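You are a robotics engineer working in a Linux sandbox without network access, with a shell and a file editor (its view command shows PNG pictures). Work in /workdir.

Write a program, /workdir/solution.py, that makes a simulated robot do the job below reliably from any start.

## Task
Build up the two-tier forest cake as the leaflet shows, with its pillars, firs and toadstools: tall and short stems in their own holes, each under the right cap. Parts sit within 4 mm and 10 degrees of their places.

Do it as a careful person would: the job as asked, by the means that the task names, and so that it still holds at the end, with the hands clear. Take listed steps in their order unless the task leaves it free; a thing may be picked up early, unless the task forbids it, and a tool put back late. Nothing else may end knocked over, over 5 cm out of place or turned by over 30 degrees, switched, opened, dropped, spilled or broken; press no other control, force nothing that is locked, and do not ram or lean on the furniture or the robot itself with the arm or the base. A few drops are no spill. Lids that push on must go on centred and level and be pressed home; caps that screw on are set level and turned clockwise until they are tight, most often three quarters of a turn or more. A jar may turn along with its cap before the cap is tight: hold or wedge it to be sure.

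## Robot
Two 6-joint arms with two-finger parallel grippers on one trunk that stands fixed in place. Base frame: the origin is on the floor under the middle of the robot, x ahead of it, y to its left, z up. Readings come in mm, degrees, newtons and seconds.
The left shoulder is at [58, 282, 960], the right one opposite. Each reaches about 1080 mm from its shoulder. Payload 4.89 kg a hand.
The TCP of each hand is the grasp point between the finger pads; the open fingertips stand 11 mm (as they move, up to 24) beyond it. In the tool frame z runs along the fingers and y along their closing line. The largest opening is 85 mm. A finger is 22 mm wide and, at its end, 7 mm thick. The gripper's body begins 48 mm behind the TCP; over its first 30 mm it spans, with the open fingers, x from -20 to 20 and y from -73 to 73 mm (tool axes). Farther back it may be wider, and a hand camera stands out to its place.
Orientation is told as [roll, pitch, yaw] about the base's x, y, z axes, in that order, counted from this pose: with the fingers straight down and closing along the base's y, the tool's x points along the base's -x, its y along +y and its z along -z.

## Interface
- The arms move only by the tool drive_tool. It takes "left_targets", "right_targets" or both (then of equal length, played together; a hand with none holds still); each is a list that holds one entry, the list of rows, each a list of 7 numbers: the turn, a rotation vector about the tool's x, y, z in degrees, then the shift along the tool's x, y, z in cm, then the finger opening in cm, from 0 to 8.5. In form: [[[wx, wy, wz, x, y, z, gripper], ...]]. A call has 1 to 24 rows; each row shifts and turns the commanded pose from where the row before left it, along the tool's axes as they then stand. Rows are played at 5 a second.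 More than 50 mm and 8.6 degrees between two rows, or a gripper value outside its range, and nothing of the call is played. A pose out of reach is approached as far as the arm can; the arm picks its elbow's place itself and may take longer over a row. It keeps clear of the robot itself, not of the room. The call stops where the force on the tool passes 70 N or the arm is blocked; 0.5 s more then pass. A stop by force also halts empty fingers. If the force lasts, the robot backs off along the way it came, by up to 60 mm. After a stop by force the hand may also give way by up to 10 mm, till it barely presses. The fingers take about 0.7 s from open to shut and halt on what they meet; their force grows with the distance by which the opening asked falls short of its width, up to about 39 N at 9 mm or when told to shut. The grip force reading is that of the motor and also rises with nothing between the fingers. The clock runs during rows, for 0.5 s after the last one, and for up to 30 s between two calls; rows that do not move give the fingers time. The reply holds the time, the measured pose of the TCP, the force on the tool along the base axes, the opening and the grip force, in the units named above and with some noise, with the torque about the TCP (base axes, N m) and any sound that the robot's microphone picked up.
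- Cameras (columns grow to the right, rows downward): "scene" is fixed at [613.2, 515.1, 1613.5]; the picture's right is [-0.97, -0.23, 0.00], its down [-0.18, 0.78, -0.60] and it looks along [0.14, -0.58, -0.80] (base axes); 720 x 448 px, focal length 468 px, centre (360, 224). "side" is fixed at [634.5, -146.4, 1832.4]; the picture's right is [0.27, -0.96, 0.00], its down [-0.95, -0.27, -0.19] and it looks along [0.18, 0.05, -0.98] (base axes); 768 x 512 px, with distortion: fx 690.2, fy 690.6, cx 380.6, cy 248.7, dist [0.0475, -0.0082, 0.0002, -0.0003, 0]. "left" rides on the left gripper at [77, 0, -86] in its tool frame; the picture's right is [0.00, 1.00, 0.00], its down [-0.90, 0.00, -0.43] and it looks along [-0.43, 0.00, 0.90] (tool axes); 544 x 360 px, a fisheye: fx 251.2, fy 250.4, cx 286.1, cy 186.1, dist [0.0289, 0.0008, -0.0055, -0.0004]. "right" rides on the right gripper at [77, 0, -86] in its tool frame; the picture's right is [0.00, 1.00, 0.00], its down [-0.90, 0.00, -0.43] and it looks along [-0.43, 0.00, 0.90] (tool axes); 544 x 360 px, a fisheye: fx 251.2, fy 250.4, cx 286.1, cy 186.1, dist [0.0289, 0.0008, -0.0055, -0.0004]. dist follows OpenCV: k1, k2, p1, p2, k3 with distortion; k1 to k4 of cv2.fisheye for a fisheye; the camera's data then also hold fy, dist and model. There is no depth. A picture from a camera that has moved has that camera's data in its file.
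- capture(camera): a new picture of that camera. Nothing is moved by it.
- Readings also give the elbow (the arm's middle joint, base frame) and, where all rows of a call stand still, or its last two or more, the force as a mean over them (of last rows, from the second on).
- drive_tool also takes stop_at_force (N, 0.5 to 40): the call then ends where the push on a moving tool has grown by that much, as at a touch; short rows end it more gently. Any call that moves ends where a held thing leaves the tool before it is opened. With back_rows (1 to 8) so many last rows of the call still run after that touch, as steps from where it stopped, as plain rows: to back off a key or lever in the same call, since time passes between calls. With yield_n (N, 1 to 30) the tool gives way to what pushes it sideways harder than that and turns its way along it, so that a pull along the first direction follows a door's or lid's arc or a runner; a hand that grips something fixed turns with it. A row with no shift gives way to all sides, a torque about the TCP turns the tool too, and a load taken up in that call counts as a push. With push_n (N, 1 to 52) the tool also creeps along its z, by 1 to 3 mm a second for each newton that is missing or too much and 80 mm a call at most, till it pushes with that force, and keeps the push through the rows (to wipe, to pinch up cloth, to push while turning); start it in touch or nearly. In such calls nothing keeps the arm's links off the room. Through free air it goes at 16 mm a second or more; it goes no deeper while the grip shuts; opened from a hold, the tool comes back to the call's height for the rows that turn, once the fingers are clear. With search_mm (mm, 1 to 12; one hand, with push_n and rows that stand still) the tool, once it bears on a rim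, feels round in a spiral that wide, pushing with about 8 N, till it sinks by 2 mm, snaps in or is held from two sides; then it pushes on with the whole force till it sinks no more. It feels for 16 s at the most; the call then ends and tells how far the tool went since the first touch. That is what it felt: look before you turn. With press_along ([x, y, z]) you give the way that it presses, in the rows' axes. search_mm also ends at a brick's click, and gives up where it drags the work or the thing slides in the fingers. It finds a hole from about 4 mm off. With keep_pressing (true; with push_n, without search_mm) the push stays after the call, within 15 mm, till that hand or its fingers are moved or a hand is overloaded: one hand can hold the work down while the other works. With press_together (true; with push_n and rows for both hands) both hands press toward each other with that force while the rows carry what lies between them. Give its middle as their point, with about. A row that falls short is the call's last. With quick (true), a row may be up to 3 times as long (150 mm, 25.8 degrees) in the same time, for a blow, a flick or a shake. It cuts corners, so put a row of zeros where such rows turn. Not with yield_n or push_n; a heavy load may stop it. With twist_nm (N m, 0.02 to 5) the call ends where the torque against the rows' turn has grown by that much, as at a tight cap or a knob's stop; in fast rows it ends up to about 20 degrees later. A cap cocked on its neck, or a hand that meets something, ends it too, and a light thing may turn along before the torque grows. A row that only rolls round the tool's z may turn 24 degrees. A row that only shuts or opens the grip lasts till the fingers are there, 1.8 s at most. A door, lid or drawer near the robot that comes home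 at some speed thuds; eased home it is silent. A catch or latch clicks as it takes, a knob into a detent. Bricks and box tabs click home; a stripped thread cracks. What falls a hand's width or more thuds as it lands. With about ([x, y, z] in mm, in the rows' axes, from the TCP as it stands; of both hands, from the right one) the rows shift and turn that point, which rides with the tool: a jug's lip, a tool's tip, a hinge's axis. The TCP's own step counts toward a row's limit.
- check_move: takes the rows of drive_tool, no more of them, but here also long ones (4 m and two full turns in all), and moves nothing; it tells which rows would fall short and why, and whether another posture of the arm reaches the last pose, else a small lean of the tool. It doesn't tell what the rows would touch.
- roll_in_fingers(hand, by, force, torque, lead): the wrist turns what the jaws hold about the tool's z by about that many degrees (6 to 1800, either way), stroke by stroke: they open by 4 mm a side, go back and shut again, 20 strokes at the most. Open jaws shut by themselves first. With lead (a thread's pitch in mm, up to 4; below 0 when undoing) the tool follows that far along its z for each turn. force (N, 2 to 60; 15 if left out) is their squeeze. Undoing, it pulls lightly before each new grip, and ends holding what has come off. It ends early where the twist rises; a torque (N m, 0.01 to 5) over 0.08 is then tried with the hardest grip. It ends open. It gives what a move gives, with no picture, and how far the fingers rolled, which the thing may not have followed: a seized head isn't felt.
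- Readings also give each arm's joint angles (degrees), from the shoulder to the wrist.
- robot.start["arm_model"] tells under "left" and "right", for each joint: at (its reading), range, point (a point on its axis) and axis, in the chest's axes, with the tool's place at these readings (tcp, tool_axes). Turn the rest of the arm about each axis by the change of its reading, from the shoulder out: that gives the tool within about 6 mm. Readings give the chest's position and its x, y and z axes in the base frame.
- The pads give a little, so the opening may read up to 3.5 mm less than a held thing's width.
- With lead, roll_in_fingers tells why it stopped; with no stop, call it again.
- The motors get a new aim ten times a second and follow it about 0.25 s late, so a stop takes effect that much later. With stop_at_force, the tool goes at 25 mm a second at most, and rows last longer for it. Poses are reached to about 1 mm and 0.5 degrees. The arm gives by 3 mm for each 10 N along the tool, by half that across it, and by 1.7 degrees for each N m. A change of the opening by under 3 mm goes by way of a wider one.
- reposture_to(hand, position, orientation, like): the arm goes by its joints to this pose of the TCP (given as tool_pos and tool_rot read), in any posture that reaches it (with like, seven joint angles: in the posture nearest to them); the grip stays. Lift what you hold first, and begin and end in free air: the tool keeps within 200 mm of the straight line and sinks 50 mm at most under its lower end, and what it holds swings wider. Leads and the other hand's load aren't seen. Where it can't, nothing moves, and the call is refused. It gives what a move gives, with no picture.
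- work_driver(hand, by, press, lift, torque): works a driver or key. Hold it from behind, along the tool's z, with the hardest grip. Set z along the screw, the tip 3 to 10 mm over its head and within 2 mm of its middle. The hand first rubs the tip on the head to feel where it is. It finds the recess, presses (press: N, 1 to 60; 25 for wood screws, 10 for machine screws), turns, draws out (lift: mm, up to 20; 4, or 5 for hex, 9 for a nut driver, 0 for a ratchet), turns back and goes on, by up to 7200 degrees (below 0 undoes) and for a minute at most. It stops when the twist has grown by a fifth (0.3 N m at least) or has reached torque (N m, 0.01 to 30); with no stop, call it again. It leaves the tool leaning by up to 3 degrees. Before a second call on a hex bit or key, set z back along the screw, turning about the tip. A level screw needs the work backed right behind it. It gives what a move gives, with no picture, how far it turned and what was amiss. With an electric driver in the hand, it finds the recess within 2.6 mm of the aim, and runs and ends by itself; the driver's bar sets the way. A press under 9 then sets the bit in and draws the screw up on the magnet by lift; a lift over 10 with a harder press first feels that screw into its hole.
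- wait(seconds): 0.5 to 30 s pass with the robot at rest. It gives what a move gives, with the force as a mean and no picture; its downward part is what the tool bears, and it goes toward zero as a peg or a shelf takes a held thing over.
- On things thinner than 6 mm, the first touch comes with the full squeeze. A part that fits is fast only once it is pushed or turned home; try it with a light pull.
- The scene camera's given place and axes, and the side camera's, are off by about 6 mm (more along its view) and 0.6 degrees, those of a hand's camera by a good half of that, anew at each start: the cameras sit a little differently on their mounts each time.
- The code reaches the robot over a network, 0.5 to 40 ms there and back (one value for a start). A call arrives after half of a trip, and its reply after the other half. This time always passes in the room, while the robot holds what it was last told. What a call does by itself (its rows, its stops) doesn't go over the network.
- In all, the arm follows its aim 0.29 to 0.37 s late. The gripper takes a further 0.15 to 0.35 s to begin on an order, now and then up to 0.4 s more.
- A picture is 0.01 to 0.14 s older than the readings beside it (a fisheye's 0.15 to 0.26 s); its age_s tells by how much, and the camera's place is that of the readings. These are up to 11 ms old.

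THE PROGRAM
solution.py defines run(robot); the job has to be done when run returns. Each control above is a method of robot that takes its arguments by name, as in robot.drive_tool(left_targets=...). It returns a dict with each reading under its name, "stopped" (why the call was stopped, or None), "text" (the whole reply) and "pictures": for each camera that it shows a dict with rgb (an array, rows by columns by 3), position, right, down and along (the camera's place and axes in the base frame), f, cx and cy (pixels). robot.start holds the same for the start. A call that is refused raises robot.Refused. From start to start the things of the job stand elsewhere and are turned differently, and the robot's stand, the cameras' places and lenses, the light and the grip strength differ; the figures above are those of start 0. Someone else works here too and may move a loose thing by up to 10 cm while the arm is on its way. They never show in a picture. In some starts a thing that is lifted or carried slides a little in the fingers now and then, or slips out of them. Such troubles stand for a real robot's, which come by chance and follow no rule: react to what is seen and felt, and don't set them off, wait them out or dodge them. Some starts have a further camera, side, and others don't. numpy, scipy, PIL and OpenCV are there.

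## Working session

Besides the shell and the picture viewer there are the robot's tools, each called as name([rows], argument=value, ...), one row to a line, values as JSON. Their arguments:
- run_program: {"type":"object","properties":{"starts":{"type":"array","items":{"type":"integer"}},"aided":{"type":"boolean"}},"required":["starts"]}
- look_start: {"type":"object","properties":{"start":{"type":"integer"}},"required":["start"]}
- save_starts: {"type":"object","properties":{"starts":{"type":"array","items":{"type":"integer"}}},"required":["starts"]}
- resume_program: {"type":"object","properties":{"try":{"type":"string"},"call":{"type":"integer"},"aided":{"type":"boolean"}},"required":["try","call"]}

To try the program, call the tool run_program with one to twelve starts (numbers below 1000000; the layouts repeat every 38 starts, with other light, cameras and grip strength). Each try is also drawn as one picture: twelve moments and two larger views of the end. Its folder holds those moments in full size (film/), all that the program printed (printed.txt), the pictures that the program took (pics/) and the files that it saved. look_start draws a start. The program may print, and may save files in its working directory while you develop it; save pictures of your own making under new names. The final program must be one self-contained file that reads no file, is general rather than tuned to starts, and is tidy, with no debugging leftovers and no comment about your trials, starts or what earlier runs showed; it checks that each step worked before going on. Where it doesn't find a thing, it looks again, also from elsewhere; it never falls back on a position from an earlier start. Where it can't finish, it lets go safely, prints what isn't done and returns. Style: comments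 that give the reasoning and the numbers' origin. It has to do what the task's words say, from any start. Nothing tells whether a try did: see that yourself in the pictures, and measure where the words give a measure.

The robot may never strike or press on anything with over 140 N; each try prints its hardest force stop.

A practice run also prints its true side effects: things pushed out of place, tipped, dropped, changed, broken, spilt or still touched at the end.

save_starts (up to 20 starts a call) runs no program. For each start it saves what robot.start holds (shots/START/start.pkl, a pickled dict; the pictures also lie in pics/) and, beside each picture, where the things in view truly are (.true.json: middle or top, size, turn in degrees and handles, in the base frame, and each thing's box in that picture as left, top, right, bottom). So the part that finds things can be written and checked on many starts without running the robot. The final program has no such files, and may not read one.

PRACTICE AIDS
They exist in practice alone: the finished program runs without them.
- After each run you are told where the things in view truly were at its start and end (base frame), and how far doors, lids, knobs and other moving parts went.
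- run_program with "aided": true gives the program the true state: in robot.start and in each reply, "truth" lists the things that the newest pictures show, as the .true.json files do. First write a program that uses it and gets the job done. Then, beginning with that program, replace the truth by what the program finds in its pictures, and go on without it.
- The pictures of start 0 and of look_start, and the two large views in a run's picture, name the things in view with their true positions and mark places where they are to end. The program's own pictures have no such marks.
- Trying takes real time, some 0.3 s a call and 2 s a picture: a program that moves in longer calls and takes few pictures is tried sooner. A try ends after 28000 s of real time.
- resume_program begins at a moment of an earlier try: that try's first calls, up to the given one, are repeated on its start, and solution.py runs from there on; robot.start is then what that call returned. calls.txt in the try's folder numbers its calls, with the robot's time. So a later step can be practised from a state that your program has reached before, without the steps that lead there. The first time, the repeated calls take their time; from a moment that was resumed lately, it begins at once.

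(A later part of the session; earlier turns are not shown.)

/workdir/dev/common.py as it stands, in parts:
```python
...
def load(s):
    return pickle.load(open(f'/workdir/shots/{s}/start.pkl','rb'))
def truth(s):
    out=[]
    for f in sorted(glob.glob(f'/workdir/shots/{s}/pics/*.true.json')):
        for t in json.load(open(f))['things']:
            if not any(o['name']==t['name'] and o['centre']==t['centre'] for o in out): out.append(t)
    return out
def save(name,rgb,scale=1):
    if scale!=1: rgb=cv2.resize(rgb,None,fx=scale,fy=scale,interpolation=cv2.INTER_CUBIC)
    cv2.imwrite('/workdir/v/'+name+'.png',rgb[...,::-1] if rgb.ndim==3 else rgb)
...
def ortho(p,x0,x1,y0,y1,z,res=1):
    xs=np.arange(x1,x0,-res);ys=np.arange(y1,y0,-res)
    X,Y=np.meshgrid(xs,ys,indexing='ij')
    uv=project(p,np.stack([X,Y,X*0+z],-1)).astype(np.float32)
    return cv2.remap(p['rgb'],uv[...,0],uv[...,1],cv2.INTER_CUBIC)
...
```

```bash
cd /workdir; cat src/p2_arm.py; cat src/p3_view.py
```

```text
# ---------------------------------------------------------------------------------------------
# The arms
# ---------------------------------------------------------------------------------------------
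FULL_OPENING = 85.0
PAD_HALF = 11.0
CAMERA = np.array([77.0, 0.0, -86.0])   # in the tool frame
CAMERA_SLANT = 25.6                     # between its line of sight and the fingers


def fingertip(opening):
    """How far the fingertips stand beyond the TCP: they swing on links of 57 mm."""
    return 24.3 - 57.0 + np.sqrt(57.0 ** 2 - (opening / 2 - 5.0) ** 2)


def hand_boxes(opening):
    """The hand as boxes (x0, x1, y0, y1, z0, z1) in the tool frame, from its outline as the other
    hand's camera sees it.  The first four are the fingers."""
    tip, inner = fingertip(opening), opening / 2
    finger = [(11, inner, inner + 7, tip - 9, tip), (11, inner, inner + 14, tip - 42, tip - 9),
              (14, inner, inner + 32, tip - 56, tip - 42), (19, inner - 4, min(inner + 44, 76), tip - 75, tip - 56)]
    boxes = [(-x, x, *sorted((side * y0, side * y1)), z0, z1) for x, y0, y1, z0, z1 in finger for side in (1, -1)]
    return np.array(boxes + [(-20, 20, -74, 74, -100, min(tip - 75, -50)),   # palm and knuckles
                             (-38, 38, -38, 38, -200, -100),                 # body
                             (38, 101, -17, 17, -125, -84),                  # camera and its bracket
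                             (-55, -33, -18, 18, -130, -84)], float)         # box on the body's back


def box_points(box, spacing):
    """Points on a box's faces."""
    ranges = [np.linspace(low, high, int(np.ceil((high - low) / spacing)) + 1) for low, high in box.reshape(3, 2)]
    points = np.stack(combinations(*ranges), -1)
    return points[np.any((points == box[::2]) | (points == box[1::2]), axis=1)]


def hand_points(opening):
    """Points on the fingers (which may come close to a surface below them), and on the rest."""
    boxes = hand_boxes(opening)
    return (np.vstack([box_points(box, 7.5) for box in boxes[:4]]),
            np.vstack([box_points(box, 20.0 if k == 9 else 13.0) for k, box in enumerate(boxes[4:], 4)]))


class Arm:
    """One arm: its kinematics, its newest readings and its plain moves."""

    def __init__(self, robot, side):
        self.robot, self.side = robot, side
        self.sign = 1.0 if side == "left" else -1.0
        model = robot.start["arm_model"][side]
        point, axis = np.array(model["point"]), np.array(model["axis"])
        self.base = point[0] + robot.start["chest position"]
        self.limits = np.delete(np.array(model["range"]), 2, axis=0)    # the third entry is no joint

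        def in_plane(a, b):
            return norm(np.cross(a - b, axis[1]))

        self.upper, self.fore = in_plane(point[3], point[1]), in_plane(point[4], point[3])
        self.offset = abs(dot(point[5] - point[0], axis[1]))
        self.wrist = abs(dot(point[6] - point[5], axis[5]))
        self.hand = abs(dot(model["tcp"] - point[5], axis[6]))
        self.mount = np.zeros(6)    # the camera's shift and turn from its given place, in its own axes
        self.held = None            # the part in the fingers, in the tool frame
        self.read(robot.start)
        self.grip = min(self.opening, FULL_OPENING)

    def read(self, reply):
        self.p = np.array(reply[self.side + "_tool_pos"], float)
        self.R = tool_axes(*reply[self.side + "_tool_rot"])
        self.force = np.array(reply[self.side + "_force"], float)
        self.opening = reply[self.side + "_opening"]

    def joints(self, p, R):
        """Joint angles for tool poses (elbow up, as the arm stands), and the degrees that are left
        to the nearest joint's end; these are negative for a pose out of reach."""
        z = R[..., 2]
        wrist = p - self.hand * z - self.base
        swivel = bearing(wrist) + self.sign * np.degrees(np.arcsin(np.minimum(self.offset / norm(wrist[..., :2]), 1)))
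        ahead, sideways = heading(swivel), heading(swivel + 90)
        link = unit(np.cross(z, sideways))
        end = wrist - self.wrist * link
        out, height = dot(end, ahead), end[..., 2]
        cosine = (out ** 2 + height ** 2 - self.upper ** 2 - self.fore ** 2) / (2 * self.upper * self.fore)
        bend = np.arccos(np.clip(cosine, -1, 1))
        lift = np.arctan2(out, height) - np.arctan2(self.fore * np.sin(bend), self.upper + self.fore * np.cos(bend))
        pitch = lift + bend + np.pi / 2 - np.arctan2(dot(link, ahead), link[..., 2])
        lean = np.pi / 2 + self.sign * np.arcsin(np.clip(dot(z, sideways), -1, 1))
        roll = -self.sign * np.arctan2(dot(np.cross(-link, R[..., 0]), z), dot(-link, R[..., 0]))
        q = np.stack([-self.sign * swivel, *np.degrees([lift, bend, pitch, lean, roll])], -1)
        slack = np.minimum(q - self.limits[:, 0], self.limits[:, 1] - q)
        # A nearly straight elbow gains hardly any reach, so its last degrees count for little.
        slack[..., 2] -= 10.0
        return q, slack.min(axis=-1)

    def chain(self, q):
        """For joint angles: the TCP, the tool's axes, and points along the arm's links."""
        swivel = -self.sign * q[..., 0]
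        ahead, sideways = heading(swivel), heading(swivel + 90)

        def direction(angle):
            angle = np.radians(angle)[..., None]
            return np.sin(angle) * ahead + np.cos(angle) * UP

        elbow = self.base + self.upper * direction(q[..., 1])
        end = elbow + self.fore * direction(q[..., 1] + q[..., 2])
        slant = q[..., 1] + q[..., 2] - q[..., 3] + 90
        link = direction(slant)
        inner = end - self.sign * self.offset * sideways
        wrist = inner + self.wrist * link
        lean, roll = np.radians(q[..., 4:5] - 90), -self.sign * np.radians(q[..., 5:6])
        z = np.cos(lean) * direction(slant + 90) + self.sign * np.sin(lean) * sideways
        x = -np.cos(roll) * link - np.sin(roll) * np.cross(z, link)
        p = wrist + self.hand * z
        corners = [elbow, end, inner, wrist, p - 120 * z]
        links = [a + (b - a) * t for a, b, count in zip(corners, corners[1:], (6, 3, 2, 3))
                 for t in np.arange(1, count + 1) / count]
        return p, np.stack([x, np.cross(z, x), z], -1), np.stack(links, -2)

    def follow(self, poses, rest=0, **options):
        """Plays tool poses, one row each, then rows that stand still.  Rows are steps, and they are
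        counted from the measured pose, so that no error adds up.  Returns why it stopped, or None."""
        rows, p, R = [], self.p, self.R
        for goal, axes in poses:
            rows.append([*turn_vector(R.T @ axes), *(R.T @ (goal - p) / 10), self.grip / 10])
            p, R = goal, axes
        rows = np.array(rows + [[0, 0, 0, 0, 0, 0, self.grip / 10]] * rest).tolist()
        for first in range(0, len(rows), 24):
            reply = self.robot.drive_tool(**{self.side + "_targets": [rows[first:first + 24]]}, **options)
            self.read(reply)
            if reply["stopped"]:
                return reply["stopped"]
        return None

    def move(self, p, R=None, step=40.0, rest=0, **options):
        """Moves in a straight line."""
        R = self.R if R is None else R
        spin = turn_vector(R @ self.R.T)
        count = int(max(norm(p - self.p) / step, norm(spin) / 7.5)) + 1
        return self.follow([(self.p + (p - self.p) * t, turn(spin * t) @ self.R)
                            for t in np.arange(1, count + 1) / count], rest, **options)

    def settle(self, p, R, within=0.45, tries=4):
        """The joints stick by about a millimetre: asks for the rest of the way till the pose is met."""
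        for _ in range(tries):
            if norm(p - self.p) < within and norm(turn_vector(R @ self.R.T)) < 0.3:
                break
            self.move(p, R)

        """Opens or shuts; the fingers begin up to 0.75 s late and need up to 0.7 s."""
        self.grip = float(np.clip(opening, 0.0, FULL_OPENING))
        self.follow([], rest=4)

    def look(self):
        """A picture from this hand.  It is up to 0.26 s old, so the arm first stands still."""
        self.follow([], rest=1)
        view = View(self.robot.capture(camera=self.side)["pictures"][self.side], self.mount)
        view.hide_hand(self)
        return view


# ---------------------------------------------------------------------------------------------
# Pictures
# ---------------------------------------------------------------------------------------------
class View:
    """A picture with its camera."""

    def __init__(self, picture, mount=np.zeros(6)):
        self.picture = picture
        self.rgb = picture["rgb"].astype(np.float32)
        self.grey = self.rgb.mean(axis=2)
        # Logarithms make an edge as strong in shadow as in light; the 12 keeps the grain of black down.
        self.log = np.log(cv2.GaussianBlur(self.rgb, (0, 0), 0.7) + 12.0)
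        self.free = np.ones(self.grey.shape, np.uint8)      # 1 where the picture shows the scene
        if picture.get("model") == "fisheye":
            rows, columns = np.indices(self.grey.shape)
            self.free[np.hypot(columns - picture["cx"], rows - picture["cy"]) > 1.1 * picture["f"]] = 0
        left, _, right = np.linalg.svd(np.stack([picture[k] for k in ("right", "down", "along")], 1))
        self.given_axes = left @ right
        self.remount(mount)

    def remount(self, mount):
        self.eye = self.picture["position"] + self.given_axes @ mount[:3]
        self.axes = self.given_axes @ turn(mount[3:])

    def project(self, points):
        """Pixel (column, row) of base-frame points."""
        camera = self.picture
        x, y, z = np.moveaxis((points - self.eye) @ self.axes, -1, 0)
        if camera.get("model") == "fisheye":
            radius = np.hypot(x, y) + 1e-9
            angle = np.arctan2(radius, z)
            scale = angle * np.polyval([*camera["dist"][::-1], 1.0], np.minimum(angle, 1.5) ** 2) / radius
        else:
            scale = 1 / np.maximum(z, 1.0)
            if "dist" in camera:    # the tangential terms stay far below a pixel
                scale = scale * np.polyval([*camera["dist"][1::-1], 1.0], np.minimum((x * x + y * y) * scale ** 2, 2))
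        return np.stack([camera["cx"] + camera["f"] * x * scale,
                         camera["cy"] + camera.get("fy", camera["f"]) * y * scale], -1)

    @staticmethod
    def sample(image, pixels):
        """Values of an image at pixels of any array shape; 0 outside it."""
        flat = pixels.reshape(-1, 2).astype(np.float32)
        padded = np.pad(flat, ((0, -len(flat) % 1024 or 1024), (0, 0))).reshape(-1, 1024, 2)    # remap wants a picture
        values = cv2.remap(image, padded, None, cv2.INTER_LINEAR)
        return values.reshape(-1, *image.shape[2:])[:len(flat)].reshape(pixels.shape[:-1] + image.shape[2:])

    def shows(self, pixels):
        return self.sample(self.free, pixels) > 0

    def hide_hand(self, arm):
        """Marks where a hand covers the picture."""
        for box in hand_boxes(arm.opening)[:9 if norm(arm.p - self.eye) < 125 else None]:
            points = box_points(box + 0.7 * np.array([-1, 1] * 3), 20.0) @ arm.R.T + arm.p
            points = points[(points - self.eye) @ self.axes[:, 2] > 5]
            if len(points) > 2:
                cv2.fillConvexPoly(self.free, cv2.convexHull(self.project(points).round().astype(np.int32)), 0)

    def flat(self, image, middle, half, size):
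        """An image laid out on the level plane round a point, at size mm a cell (rows along x, columns
        along y), and where that is in sight."""
        x, y = [np.arange(-round(h / size), round(h / size) + 1) * size for h in np.broadcast_to(half, 2)]
        pixels = self.project(middle + np.stack(np.broadcast_arrays(x[:, None], y, 0.0), -1))
        return self.sample(image, pixels), self.shows(pixels)


def disc(radius, size, half):
    """A square of cells, half mm to each side, that holds 1 within a radius and 0 outside it."""
    steps = np.arange(-round(half / size), round(half / size) + 1) * size
    return np.clip((radius - np.hypot(steps[:, None], steps)) / size + 0.5, 0, 1).astype(np.float32)


def hole_map(view, middle, half, radius, size):
    """How much each cell of the plane round a point looks like the middle of a dark hole, -1 to 1."""
    rim = round((radius + 3.0) / size) * size
    image, seen = view.flat(view.log.mean(axis=2), middle, round(half / size) * size + rim, size)
    template = 1 - disc(radius, size, rim)
    match = cv2.matchTemplate(image, template, cv2.TM_CCOEFF_NORMED)
    whole = cv2.matchTemplate(seen.astype(np.float32), np.ones_like(template), cv2.TM_CCORR) > 0.9 * template.size
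    return np.where(whole, match, 0.0)


def find_hole(view, mouth, radius, search):
    """The middle of a hole's mouth within search mm of where it is expected, or None."""
    if unit(view.eye - mouth)[2] < 0.35:    # seen so flat that it is a slit
        return None
    match = hole_map(view, mouth, search, radius, 0.5)
    if match.max() < 0.7:
        return None
    mouth = mouth + [*(np.array(np.unravel_index(match.argmax(), match.shape)) - len(match) // 2) * 0.5, 0.0]
    # The rim is where it gets brighter fastest along each spoke; a circle is laid through that.
    spokes, steps = heading(np.arange(32) * 360 / 32), np.arange(radius - 2.2, radius + 2.2, 0.1)
    pixels = view.project(mouth + spokes[:, None] * steps[:, None])
    profiles = map_coordinates(view.grey, [pixels[..., 1], pixels[..., 0]], order=3, prefilter=False, mode="nearest")
    rim = steps[gaussian_filter1d(profiles, 3, axis=1, order=1, mode="nearest").argmax(axis=1)]
    fit = least_squares(lambda c: spokes[:, :2] @ c[:2] + c[2] - rim, [0, 0, radius], loss="cauchy", f_scale=0.2)
    if np.median(abs(fit.fun)) > 0.3 or abs(fit.x[2] - radius) > 0.8:
        return None
    return mouth + [*fit.x[:2], 0.0]


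def match_holes(views, holes, middle, search, yaws):
    """The pose (x, y, yaw) near middle at which a pattern of holes fits the views best, and how well."""
    extent = np.ceil(max(norm(mouth[:2]) for mouth, _ in holes)) + 1
    maps = {(z, radius): np.max([hole_map(view, np.array([*middle[:2], z]), extent + search, radius, 1.0)
                                 for view in views], axis=0).clip(0) ** 2
            for z, radius in {(mouth[2], radius) for mouth, radius in holes}}
    width, best = 2 * int(search) + 1, (-1.0, None)
    for yaw in yaws:
        total = 0
        for mouth, radius in holes:
            x, y = (on_table((0, 0, yaw), mouth)[:2] + extent).round().astype(int)
            total = total + maps[mouth[2], radius][x:x + width, y:y + width] / len(holes)
        if total.max() > best[0]:
            shift = np.array(np.unravel_index(total.argmax(), total.shape)) - int(search)
            best = (total.max(), np.array([*(middle[:2] + shift), yaw]))
    return best[1], best[0]


def sight_holes(view, pose, holes, search):
    """Those of a body's holes that a view shows: their places on the body, and where they are seen."""
    found = [(mouth, find_hole(view, on_table(pose, mouth), radius, search)) for mouth, radius in holes]
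    found = [pair for pair in found if pair[1] is not None]
    return np.array([pair[0] for pair in found]).reshape(-1, 3), np.array([pair[1] for pair in found]).reshape(-1, 3)


def fit_pose(pose, mouths, seen):
    """Moves a body's pose so that its holes lie where they were seen; the old pose counts a little,
    which settles what a single hole leaves open."""
    def misfit(x):
        return np.r_[(on_table(x, mouths) - seen)[:, :2].ravel(), 0.03 * (x - pose) * [1, 1, 3]]

    fit = least_squares(misfit, pose, loss="soft_l1", f_scale=0.4)
    return fit.x, norm(on_table(fit.x, mouths) - seen)


def calibrate(cake, shots):
    """Fits the cake's pose and the mounts of the hand cameras to the holes seen in shots, a list of
    (arm, view).  Returns the pose, and the typical misfit in pixels."""
    arms = list(dict.fromkeys(arm for arm, _ in shots))
    for search in (7.0, 2.0):
        sightings = []
        for arm, view in shots:
            view.remount(arm.mount)
            mouths, seen = sight_holes(view, cake, CAKE_HOLES, search)
            sightings.append((arms.index(arm), view, mouths, view.project(seen)))
        count = sum(len(mouths) for _, _, mouths, _ in sightings)
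        if count < 3 * len(shots):
            raise Trouble("too few of the cake's holes are in sight")

        def misfit(x):
            mounts, errors = x[3:].reshape(-1, 6), []
            for index, view, mouths, pixels in sightings:
                view.remount(mounts[index])
                errors.append((view.project(on_table(x[:3], mouths)) - pixels).ravel())
            # The mounts are off by about 2.5 mm and 0.25 degrees an axis; a hole is seen to 0.4 pixels.
            return np.concatenate(errors + [(0.4 * mounts / ([2.5] * 3 + [0.25] * 3)).ravel()])

        fit = least_squares(misfit, np.concatenate([cake] + [arm.mount for arm in arms]), loss="soft_l1", f_scale=0.6)
        cake = fit.x[:3]
        for arm, mount in zip(arms, fit.x[3:].reshape(-1, 6)):
            arm.mount = mount
    for arm, view in shots:
        view.remount(arm.mount)
    return cake, np.median(abs(fit.fun[:2 * count]))
```

```bash
cd /workdir; cat dev/common.py; cat dev/lib0.py; cat dev/t1.py; cat solution.py | head -150
```

```text
import pickle, json, glob, numpy as np, cv2
def load(s):
    return pickle.load(open(f'/workdir/shots/{s}/start.pkl','rb'))
def truth(s):
    out=[]
    for f in sorted(glob.glob(f'/workdir/shots/{s}/pics/*.true.json')):
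        for t in json.load(open(f))['things']:
            if not any(o['name']==t['name'] and o['centre']==t['centre'] for o in out): out.append(t)
    return out
def save(name,rgb,scale=1):
    if scale!=1: rgb=cv2.resize(rgb,None,fx=scale,fy=scale,interpolation=cv2.INTER_CUBIC)
    cv2.imwrite('/workdir/v/'+name+'.png',rgb[...,::-1] if rgb.ndim==3 else rgb)
def project(p,P):
    P=np.asarray(P,float)-p['position']
    x=P@p['right'];y=P@p['down'];z=P@p['along']
    if p.get('model')=='fisheye':
        r=np.hypot(x,y)+1e-9;th=np.arctan2(r,z);k=p['dist']
        d=th*(1+k[0]*th**2+k[1]*th**4+k[2]*th**6+k[3]*th**8)/r
        u,v=x*d,y*d
    else:
        u,v=x/z,y/z
        if p.get('model')=='radial':
            k=p['dist'];r2=u*u+v*v;g=1+k[0]*r2+k[1]*r2*r2+k[4]*r2**3
            u,v=u*g+2*k[2]*u*v+k[3]*(r2+2*u*u),v*g+k[2]*(r2+2*v*v)+2*k[3]*u*v
    return np.stack([p['cx']+p['f']*u,p['cy']+p.get('fy',p['f'])*v],-1)
def ortho(p,x0,x1,y0,y1,z,res=1):
    xs=np.arange(x1,x0,-res);ys=np.arange(y1,y0,-res)
    X,Y=np.meshgrid(xs,ys,indexing='ij')
    uv=project(p,np.stack([X,Y,X*0+z],-1)).astype(np.float32)
    return cv2.remap(p['rgb'],uv[...,0],uv[...,1],cv2.INTER_CUBIC)
def rays(p,uv):
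    uv=np.asarray(uv,float)
    u=(uv[...,0]-p['cx'])/p['f'];v=(uv[...,1]-p['cy'])/p.get('fy',p['f'])
    if p.get('model')=='fisheye':
        d=np.hypot(u,v)+1e-12;k=p['dist'];th=d.copy()
        for _ in range(12): th=d/(1+k[0]*th**2+k[1]*th**4+k[2]*th**6+k[3]*th**8)
        x,y,z=u/d*np.sin(th),v/d*np.sin(th),np.cos(th)
    else:
        x,y=u,v
        if p.get('model')=='radial':
            k=p['dist']
            for _ in range(12):
                r2=x*x+y*y;g=1+k[0]*r2+k[1]*r2*r2
                x,y=(u-2*k[2]*x*y-k[3]*(r2+2*x*x))/g,(v-k[2]*(r2+2*y*y)-2*k[3]*x*y)/g
        z=np.ones_like(x)
    D=x[...,None]*p['right']+y[...,None]*p['down']+z[...,None]*p['along']
    return D/np.linalg.norm(D,axis=-1,keepdims=True)
def onplane(p,uv,z):
    D=rays(p,uv);return p['position']+D*((z-p['position'][2])/D[...,2])[...,None]
def tri(obs):
    A=np.zeros((3,3));b=np.zeros(3)
    for p,uv in obs:
        d=rays(p,uv);M=np.eye(3)-np.outer(d,d);A+=M;b+=M@p['position']
    return np.linalg.solve(A,b)
def plane_view(p,o,ax,ay,xr,yr,res):
    xs=np.arange(xr[0],xr[1],res);ys=np.arange(yr[1],yr[0],-res)
    X,Y=np.meshgrid(xs,ys)
    P=np.array(o,float)+X[...,None]*np.array(ax,float)+Y[...,None]*np.array(ay,float)
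    uv=project(p,P).astype(np.float32)
    return cv2.remap(p['rgb'],uv[...,0],uv[...,1],cv2.INTER_CUBIC)
def grid(im,xr,yr,res,step,gain=1):
    im=np.clip(im*float(gain),0,255).astype(np.uint8);o=im.copy()
    for x in range(int(np.ceil(xr[0]/step)*step),int(xr[1]),step):
        u=int(round((x-xr[0])/res));cv2.line(o,(u,0),(u,9999),(0,255,255),1);cv2.putText(im,str(x),(u+1,10),0,.35,(255,0,255));cv2.putText(o,str(x),(u+1,10),0,.35,(255,0,255))
    for y in range(int(np.ceil(yr[0]/step)*step),int(yr[1]),step):
        v=int(round((yr[1]-y)/res));cv2.line(o,(0,v),(9999,v),(0,255,255),1);cv2.putText(im,str(y),(0,v-1),0,.35,(255,0,255));cv2.putText(o,str(y),(0,v-1),0,.35,(255,0,255))
    return cv2.addWeighted(im,.7,o,.3,0)
import numpy as np, cv2, pickle, time
from scipy.spatial.transform import Rotation as Rot
R0=np.diag([-1.,1.,-1.])
def rpy(r,p,y): return Rot.from_euler('xyz',[r,p,y],degrees=True).as_matrix()@R0
class Arm:
    def __init__(s,robot,side):
        s.robot=robot;s.side=side;s.take(robot.start);s.sync();s.grip=min(85,s.opening)
    def take(s,r):
        s.r=r
        s.mp=np.array(r[s.side+'_tool_pos'],float);s.mR=rpy(*r[s.side+'_tool_rot']);s.opening=r[s.side+'_opening'];s.force=np.array(r[s.side+'_force'])
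    def sync(s): s.p=s.mp.copy();s.R=s.mR.copy()
    def rows(s,p,R,grip,step=45,turn=8):
        rv=Rot.from_matrix(s.R.T@R).as_rotvec(degrees=True)
        n=max(1,int(np.ceil(max(np.linalg.norm(p-s.p)/step,np.linalg.norm(rv)/turn))))
        out=[];Rk=s.R.copy();d=(p-s.p)/n
        for i in range(n):
            out.append([*(rv/n),*(Rk.T@d/10),grip/10]);Rk=Rk@Rot.from_rotvec(rv/n,degrees=True).as_matrix()
        s.p=p.copy();s.R=R.copy();s.grip=grip
        return [[float(v) for v in r] for r in out]
    def go(s,p=None,R=None,grip=None,step=45,hold=0,**kw):
        p=s.p if p is None else np.array(p,float);R=s.R if R is None else R;grip=s.grip if grip is None else grip
        if np.linalg.norm(s.p-s.mp)>4: s.sync()
        rows=s.rows(p,R,grip,step)+[[0,0,0,0,0,0,grip/10]]*hold
        for i in range(0,len(rows),24):
            t=time.time()
            r=s.robot.drive_tool(**{s.side+'_targets':[rows[i:i+24]]},**kw);s.take(r)
            print(s.side,'t',r['clock'],'at',s.mp,'err',np.round(s.mp-p,1),np.round(Rot.from_matrix(s.mR@R.T).as_rotvec(degrees=True),2),'F',s.force,'open',s.opening,r[s.side+'_grip_force'],r['stopped'],list(r['pictures']))
            if np.linalg.norm(s.mp-p)>4 and i+24>=len(rows): print([l for l in r['text'].split('\n') if not l.startswith(('left_','right_','chest','clock'))])
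            if r['stopped']: print(r['text']);s.sync();break
        return r
    def snap(s,name,cam=None):
        cam=cam or s.side
        r=s.robot.capture(camera=cam);p=r['pictures'][cam]
        p=dict(p,tool_p=s.mp,tool_R=s.mR)
        pickle.dump(p,open(name+'.pkl','wb'));return p
import sys;sys.path.insert(0,'/workdir/dev')
from common import load,save,pickle,glob
for f in ('p1_base','p2_arm','p3_view'): exec(open(f'/workdir/src/{f}.py').read())
class Rb: pass
ims=[]
for s in (0,22,9):
    r=Rb();r.start=load(s)
    for side in ('left','right'):
        a=Arm(r,side);q,sl=a.joints(a.p,a.R);print(q.round(1),r.start[side+'_joint angles'],sl.round(1))
        v=View(r.start['pictures'][side]);v.hide_hand(a);im=r.start['pictures'][side]['rgb'].copy();im[v.free==0,0]=160;ims.append(im)
for side in ('left','right'):
    a=Arm(r,side);rng=np.random.default_rng(0);R=tool_axes(*rng.uniform(-40,40,(2,100)),rng.uniform(-170,170,100));p=rng.uniform([600,-200,800],[800,200,1000],(100,3))
    q,sl=a.joints(p,R);p2,R2,l=a.chain(q);print(abs(p2-p)[sl>0].max(),abs(R2-R)[sl>0].max(),(sl>0).sum())
print(a.joints(np.array([[1140,-270,975.],[1140,-370,975]]),tool_axes(0,[-65,-65],0)))
print([len(x) for x in hand_points(30)])
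for n,o in (('f16',16.2),('g1',85)):
    p=pickle.load(open(f'/workdir/runs/005_start34/{n}.pkl','rb'));v=View(p,pickle.load(open('/workdir/runs/006_start34/cal.pk','rb'))[int(n=='f16')]);a.p,a.R,a.opening=p['tool_p'],p['tool_R'],o;v.hide_hand(a)
    if n=='g1': a.p,a.R,a.opening=np.array([699.6,227.8,999.9]),tool_axes(0,-.4,0),16.2;v.hide_hand(a)
    im=p['rgb'].copy();im[v.free==0,0]=160;ims.append(im)
save('a',np.vstack([np.hstack(ims[:2]),np.hstack(ims[6:])]))
import numpy as np, cv2, pickle, time
from scipy.spatial.transform import Rotation as Rot
R0=np.diag([-1.,1.,-1.])
def rpy(r,p,y): return Rot.from_euler('xyz',[r,p,y],degrees=True).as_matrix()@R0
class Arm:
    def __init__(s,robot,side):
        s.robot=robot;s.side=side;s.take(robot.start);s.sync();s.grip=min(85,s.opening)
    def take(s,r):
        s.r=r
        s.mp=np.array(r[s.side+'_tool_pos'],float);s.mR=rpy(*r[s.side+'_tool_rot']);s.opening=r[s.side+'_opening'];s.force=np.array(r[s.side+'_force'])
    def sync(s): s.p=s.mp.copy();s.R=s.mR.copy()
    def rows(s,p,R,grip,step=45,turn=8):
        rv=Rot.from_matrix(s.R.T@R).as_rotvec(degrees=True)
        n=max(1,int(np.ceil(max(np.linalg.norm(p-s.p)/step,np.linalg.norm(rv)/turn))))
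        out=[];Rk=s.R.copy();d=(p-s.p)/n
        for i in range(n):
            out.append([*(rv/n),*(Rk.T@d/10),grip/10]);Rk=Rk@Rot.from_rotvec(rv/n,degrees=True).as_matrix()
        s.p=p.copy();s.R=R.copy();s.grip=grip
        return [[float(v) for v in r] for r in out]
    def go(s,p=None,R=None,grip=None,step=45,hold=0,**kw):
        p=s.p if p is None else np.array(p,float);R=s.R if R is None else R;grip=s.grip if grip is None else grip
        if np.linalg.norm(s.p-s.mp)>4: s.sync()
        rows=s.rows(p,R,grip,step)+[[0,0,0,0,0,0,grip/10]]*hold
        for i in range(0,len(rows),24):
            t=time.time()
            r=s.robot.drive_tool(**{s.side+'_targets':[rows[i:i+24]]},**kw);s.take(r)
            print(s.side,'t',r['clock'],'at',s.mp,'err',np.round(s.mp-p,1),np.round(Rot.from_matrix(s.mR@R.T).as_rotvec(degrees=True),2),'F',s.force,'open',s.opening,r[s.side+'_grip_force'])
            if np.linalg.norm(s.mp-p)>4 and i+24>=len(rows): print([l for l in r['text'].split('\n') if not l.startswith(('left_','right_','chest','clock'))])
            if r['stopped']: s.sync();break
        return r
    def snap(s,name,cam=None):
        cam=cam or s.side
        r=s.robot.capture(camera=cam);p=r['pictures'][cam]
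        p=dict(p,tool_p=s.mp,tool_R=s.mR)
        pickle.dump(p,open(name+'.pkl','wb'));return p
def tip(o): return 24.3-57*(1-np.sqrt(1-((o/2-5)/57)**2))
def run(robot):
    L=Arm(robot,'left');A=Arm(robot,'right')
    def extra(r): 
        e=[l for l in r['text'].split('\n') if not l.startswith(('left_','right_','chest','clock','left joints','right joints'))]
        if e: print('   ##',e)
    def fix(a,p,R,n=0,**kw):
        a.sync();extra(a.go(p,R,hold=2,**kw))
        for i in range(n):
            if np.linalg.norm(a.mp-p)<.5: break
            a.sync();a.go(p,R)
    Rz=Rot.from_euler('z',-97.5,degrees=True).as_matrix()
    cake=lambda x,y,z:Rz@[x,y,z]+[826.3,-93.65,0]
    pol=lambda r,a,z:cake(r*np.cos(np.radians(a)),r*np.sin(np.radians(a)),z)
    U=np.array([0,0,1.])
    def move(a,name,src,dst,s,H,w,t,y0,y1,depth,push=15,down=0):
        f=np.radians(t);aa=min(11,.5*H/max(np.sin(f),1e-3));b=(H-aa*np.sin(f))/np.cos(f)
        C=np.array([11-aa,0,tip(w)-b])
        print('=====',name,C)
        R=rpy(0,-t,y0);p=np.array(src)+s*U-R@C
        fix(a,[p[0],p[1],980],R,grip=w+10);fix(a,p+30*U,R,1);fix(a,p,R,2);a.snap(name+'0')
        extra(a.go(grip=0,hold=5));B=a.mR.T@(np.array(src)-a.mp)
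        fix(a,p+30*U,R);fix(a,[p[0],p[1],990],R);a.snap(name+'1')
        R=rpy(0,-t,y1);p=dst-R@B
        fix(a,[p[0],p[1],990],R);fix(a,p+(depth+15)*U,R);fix(a,p+(depth+4)*U,R,3);a.snap(name+'2')
        a.sync();extra(a.go(p-3*U,stop_at_force=4,step=4));print('above seat',a.mp-p)
        a.go(hold=2)
        for k in range(3):
            extra(a.go(a.p-3*U,stop_at_force=7,step=1));print('above seat',a.mp-p)
            if a.force[2]>push: break
        a.snap(name+'3')
        extra(a.go(grip=w+10,hold=4));fix(a,a.mp+40*U,R);a.snap(name+'4');fix(a,[p[0],p[1],990],R)
    move(L,'pil',[919,130,744],cake(-28,58,756),102,15,16,35,-20,-35,64.5)
    move(L,'short',[786,215,756],pol(81,-112,808.5),24,10,15,20,-14,-35,12)
    move(L,'tall',[846,251,756],pol(81,-156,808.5),35,12,16,20,-14,-35,12)
    move(L,'fir',[882.5,190.3,756],pol(128,162,744),29,10,30,15,-14,-20,12)
    fix(L,[600,400,1000],rpy(0,0,0))
    move(A,'yel',[678,-398,748],pol(81,-112,842.5),4,2.5,31,0,0,0,8)
    move(A,'red',[731,-322,748],pol(81,-156,865.5),4,2.5,41,5,0,20,8)
    # finger length
    for o in (85,40,16):
        fix(A,[700,-230,800],rpy(0,0,0),grip=o);A.go(hold=3);fix(A,[700,-230,744+tip(o)],rpy(0,0,0));A.go([700,-230,735+tip(o)],stop_at_force=2,step=1);A.go(hold=3);print('TIP',o,A.mp[2]-740,tip(o),A.force)
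    fix(A,[700,-230,950],rpy(0,0,0))
    print('\n'*2500)
```

View /workdir/start0/pics/000_scene.png

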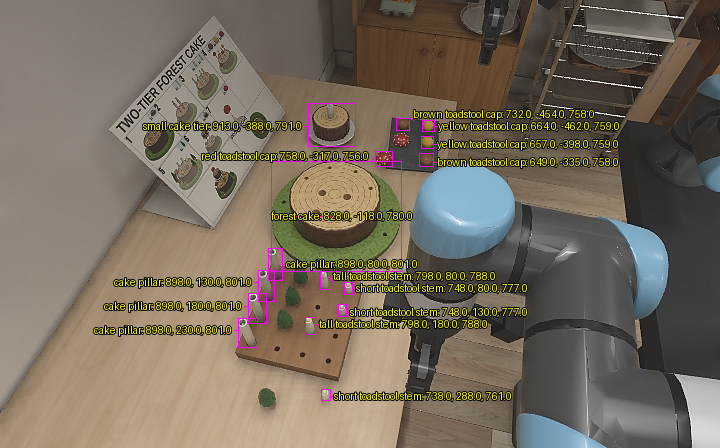

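```bash
cd /workdir; python3 - <<'E'
import sys;sys.path.insert(0,'dev')
from common import *
ims=[]
for s in range(0,38,2):
    p=load(s)['pictures']['scene'];ims.append(ortho(p,580,1250,-650,650,745,3.3))
ims.append(ims[0]*0)
save('a',np.vstack([np.hstack(ims[i:i+4]) for i in range(0,20,4)]))
print(json.dumps(truth(34))[:2500])
print(load(34).keys())
E
```

```text
[{"name": "forest cake", "centre": [826.0, -93.0, 780.0], "size": [300.0, 300.0, 81.0], "yaw": -98.0, "tilt": 0, "foot_top_z": [740.0, 821.0], "box": [77, 145, 190, 273]}, {"name": "cake pillar", "centre": [955.0, 275.0, 801.0], "size": [16.0, 16.0, 115.0], "yaw": -104.0, "tilt": 0, "foot_top_z": [744.0, 859.0], "box": [284, 266, 292, 303]}, {"name": "cake pillar", "centre": [943.0, 227.0, 801.0], "size": [16.0, 16.0, 115.0], "yaw": -104.0, "tilt": 0, "foot_top_z": [744.0, 859.0], "box": [258, 262, 269, 300]}, {"name": "cake pillar", "centre": [931.0, 178.0, 801.0], "size": [16.0, 16.0, 115.0], "yaw": -104.0, "tilt": 0, "foot_top_z": [744.0, 859.0], "box": [232, 260, 248, 295]}, {"name": "cake pillar", "centre": [919.0, 130.0, 801.0], "size": [16.0, 16.0, 115.0], "yaw": -104.0, "tilt": 0, "foot_top_z": [744.0, 859.0], "box": [207, 253, 227, 290]}, {"name": "small cake tier", "centre": [904.0, -366.0, 791.0], "size": [126.0, 126.0, 102.0], "yaw": -118.0, "tilt": 0, "foot_top_z": [740.0, 842.0], "box": [43, 212, 83, 259]}, {"name": "tall toadstool stem", "centre": [846.0, 251.0, 788.0], "size": [18.0, 18.0, 65.0], "yaw": -104.0, "tilt": 0, "foot_top_z": [756.0, 821.0], "box": [271, 226, 280, 248]}, {"name": "red toadstool cap", "centre": [731.0, -322.0, 758.0], "size": [42.0, 42.0, 21.0], "yaw": -78.0, "tilt": 0, "foot_top_z": [748.0, 769.0], "box": [46, 169, 59, 186]}, {"name": "short toadstool stem", "centre":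 [709.0, 292.0, 761.0], "size": [16.0, 16.0, 42.0], "yaw": 100.0, "tilt": 0, "foot_top_z": [740.0, 782.0], "box": [292, 158, 301, 171]}, {"name": "yellow toadstool cap", "centre": [678.0, -398.0, 759.0], "size": [31.0, 31.0, 22.0], "yaw": -78.0, "tilt": 0, "foot_top_z": [748.0, 770.0], "box": [26, 153, 37, 166]}, {"name": "short toadstool stem", "centre": [718.0, 172.0, 747.0], "size": [16.0, 16.0, 42.0], "yaw": -92.0, "tilt": 93, "foot_top_z": [736.0, 758.0], "box": [227, 156, 237, 177]}, {"name": "brown toadstool cap", "centre": [757.0, -447.0, 758.0], "size": [35.0, 35.0, 20.0], "yaw": -78.0, "tilt": 0, "foot_top_z": [748.0, 768.0], "box": [27, 180, 37, 193]}, {"name": "tall toadstool stem", "centre": [784.0, 95.0, 748.0], "size": [18.0, 18.0, 65.0], "yaw": 1.0, "tilt": 94, "foot_top_z": [734.0, 761.0], "box": [184, 192, 214, 205]}, {"name": "yellow toadstool cap", "centre": [707.0, -496.0, 757.0], "size": [31.0, 31.0, 22.0], "yaw": -1.0, "tilt": 30, "foot_top_z": [738.0, 776.0], "box": [14, 165, 23, 177]}, {"name": "short toadstool stem", "centre"
dict_keys(['stopped', 'text', 'clock', 'left_tool_pos', 'left_tool_rot', 'left_force', 'left_torque', 'left_opening', 'left_grip_force', 'left_joint angles', 'left_elbow', 'right_tool_pos', 'right_tool_rot', 'right_force', 'right_torque', 'right_opening', 'right_grip_force', 'right_joint angles', 'right_elbow', 'chest position', 'chest axes', 'pictures', 'arm_model'])
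```

View /workdir/v/a.png

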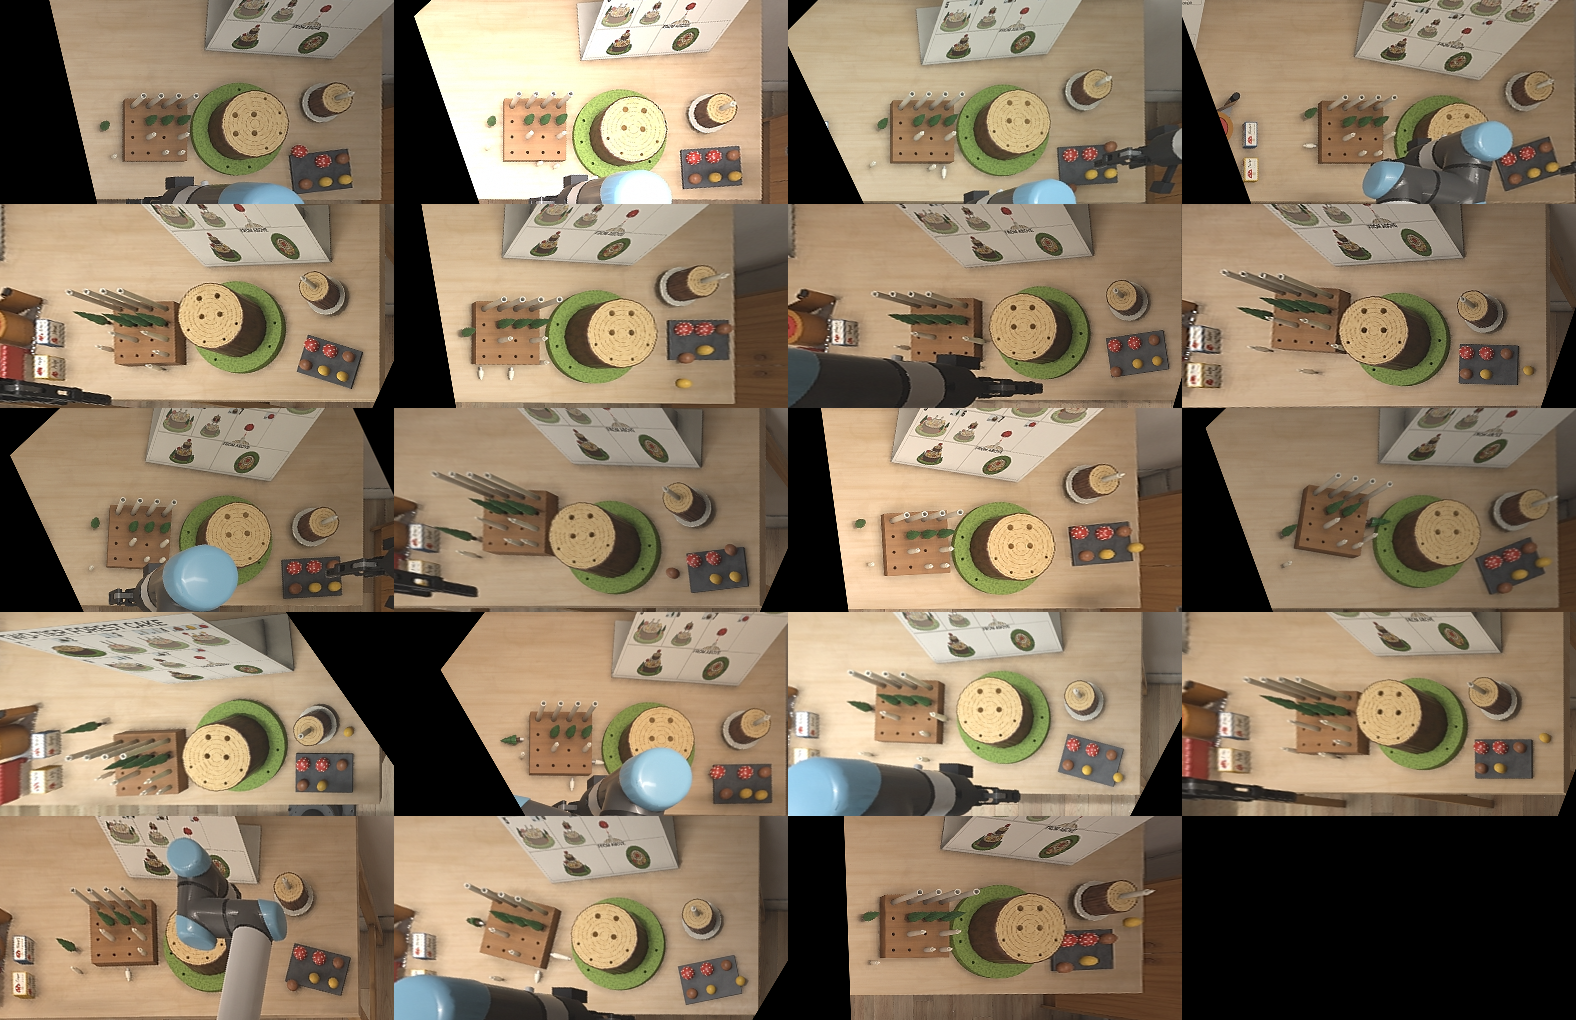

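```bash
cd /workdir; ls runs/007_start34 | head -50 | tr '\n' ' '; ls runs/007_start34/pics | head -20 | tr '\n' ' '; head -c 1500 runs/007_start34/calls.txt; python3 - <<'E'
import sys;sys.path.insert(0,'dev')
from common import *
p=pickle.load(open('runs/007_start34/pil0.pkl','rb'))
print({k:v for k,v in p.items() if k!='rgb'})
for f in sorted(glob.glob('runs/007_start34/pics/*left.png'))[:3]:
    im=cv2.imread(f)[...,::-1];print(f,im.shape,abs(im.astype(int)-p['rgb']).max())
ims=[]
for s in range(38):
    st=load(s)
    for c in ('left','right'): ims.append(cv2.resize(st['pictures'][c]['rgb'],None,fx=.33,fy=.33,interpolation=cv2.INTER_AREA))
ims+= [ims[0]*0]*4
save('a',np.vstack([np.hstack(ims[i:i+10]) for i in range(0,80,10)]))
print(load(0)['arm_model']['left']['range'],load(0)['arm_model']['right']['range'])
E
```

```text
calls.txt film film.png fir0.pkl fir1.pkl fir2.pkl fir3.pkl fir4.pkl pics pil0.pkl pil1.pkl pil2.pkl pil3.pkl pil4.pkl printed.txt red0.pkl red1.pkl red2.pkl red3.pkl red4.pkl short0.pkl short1.pkl short2.pkl short3.pkl short4.pkl solution.py tall0.pkl tall1.pkl tall2.pkl tall3.pkl tall4.pkl yel0.pkl yel1.pkl yel2.pkl yel3.pkl yel4.pkl 000_left.json 000_left.png 000_right.json 000_right.png 000_scene.json 000_scene.png 000_side.json 000_side.png 006_left.json 006_left.png 011_left.json 011_left.png 019_left.json 019_left.png 027_left.json 027_left.png 030_left.json 030_left.png 038_left.json 038_left.png 1 2.6 s drive_tool
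2 4.2 s drive_tool
3 5.1 s drive_tool
4 6.3 s drive_tool
5 6.3 s capture
6 8.5 s drive_tool
7 9.7 s drive_tool
8 11.3 s drive_tool
9 11.3 s capture
10 13.3 s drive_tool
11 14.5 s drive_tool
12 15.8 s drive_tool
13 16.6 s drive_tool
14 17.4 s drive_tool
15 18.2 s drive_tool
16 18.2 s capture
17 22.7 s drive_tool
18 23.9 s drive_tool
19 25.1 s drive_tool
20 26.3 s drive_tool
21 28.1 s drive_tool
22 28.1 s capture
23 30.1 s drive_tool
24 31.3 s drive_tool
25 31.3 s capture
26 32.8 s drive_tool
27 35.2 s drive_tool
28 37.0 s drive_tool
29 37.8 s drive_tool
30 39.0 s drive_tool
31 39.8 s drive_tool
32 39.8 s capture
33 42.2 s drive_tool
34 43.4 s drive_tool
35 45.2 s drive_tool
36 45.2 s capture
37 47.5 s drive_tool
38 49.1 s drive_tool
39 50.3 s drive_tool
40 51.2 s drive_tool
41 52.0 s drive_tool
42 52.9 s drive_tool
43 52.9 s capture
44 54.7 s drive_tool
45 55.9 s drive_tool
46 57.1 s drive_tool
47 58.3 s drive_tool
48 60.0 s drive_tool
49 60.0 s capture
50 62.0 s drive_tool
51 63.2 s drive_tool
52 63.2 s capture
53 64.8 s drive_tool
54 67.4 s drive_tool
55 69.2 s drive_tool
56 70.1 s drive_tool
57 71.3 s drive_tool
58 72.1 s drive_tool
59 72.9 s drive_tool
60 72.9 s capture
61 75.3 s drive_tool
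62 76.5 s drive_tool
63 78.3 s drive_tool
64 78.3 s capture
65 80.5 s drive_tool
66 82.2 s drive_tool
67 83.4 s drive_tool
68 84.2 s drive_tool
69 85.0 s drive_tool
70 85.8 s drive_tool
71 85.8 s capture
72 87.4 s drive_tool
73 88.6 s drive_tool
74 89.8 s drive_tool
7{'position': array([805.5, 170.6, 883.8]), 'right': array([ 3.420e-01,  9.396e-01, -1.000e-04]), 'down': array([ 0.4603, -0.1674,  0.8718]), 'along': array([ 0.8192, -0.2983, -0.4899]), 'f': 251.2, 'cx': 286.1, 'cy': 186.1, 'fy': 250.4, 'dist': array([ 0.0289,  0.0008, -0.0055, -0.0004]), 'model': 'fisheye', 'age_s': 0.233, 'tool_p': array([911.6, 132.6, 857.1]), 'tool_R': array([[-0.76880925,  0.34202014,  0.54032819],
       [ 0.27982368,  0.93969262, -0.19666338],
       [-0.57500525,  0.        , -0.81814972]])}
runs/007_start34/pics/000_left.png (360, 544, 3) 207
runs/007_start34/pics/006_left.png (360, 544, 3) 0
runs/007_start34/pics/011_left.png (360, 544, 3) 193
[[-170.0, 170.0], [-95.0, 112.0], [0.0, 0.0], [2.0, 164.0], [-66.0, 273.0], [-170.0, 170.0], [-175.0, 175.0]] [[-170.0, 170.0], [-95.0, 112.0], [0.0, 0.0], [2.0, 164.0], [-66.0, 273.0], [-170.0, 170.0], [-175.0, 175.0]]
```

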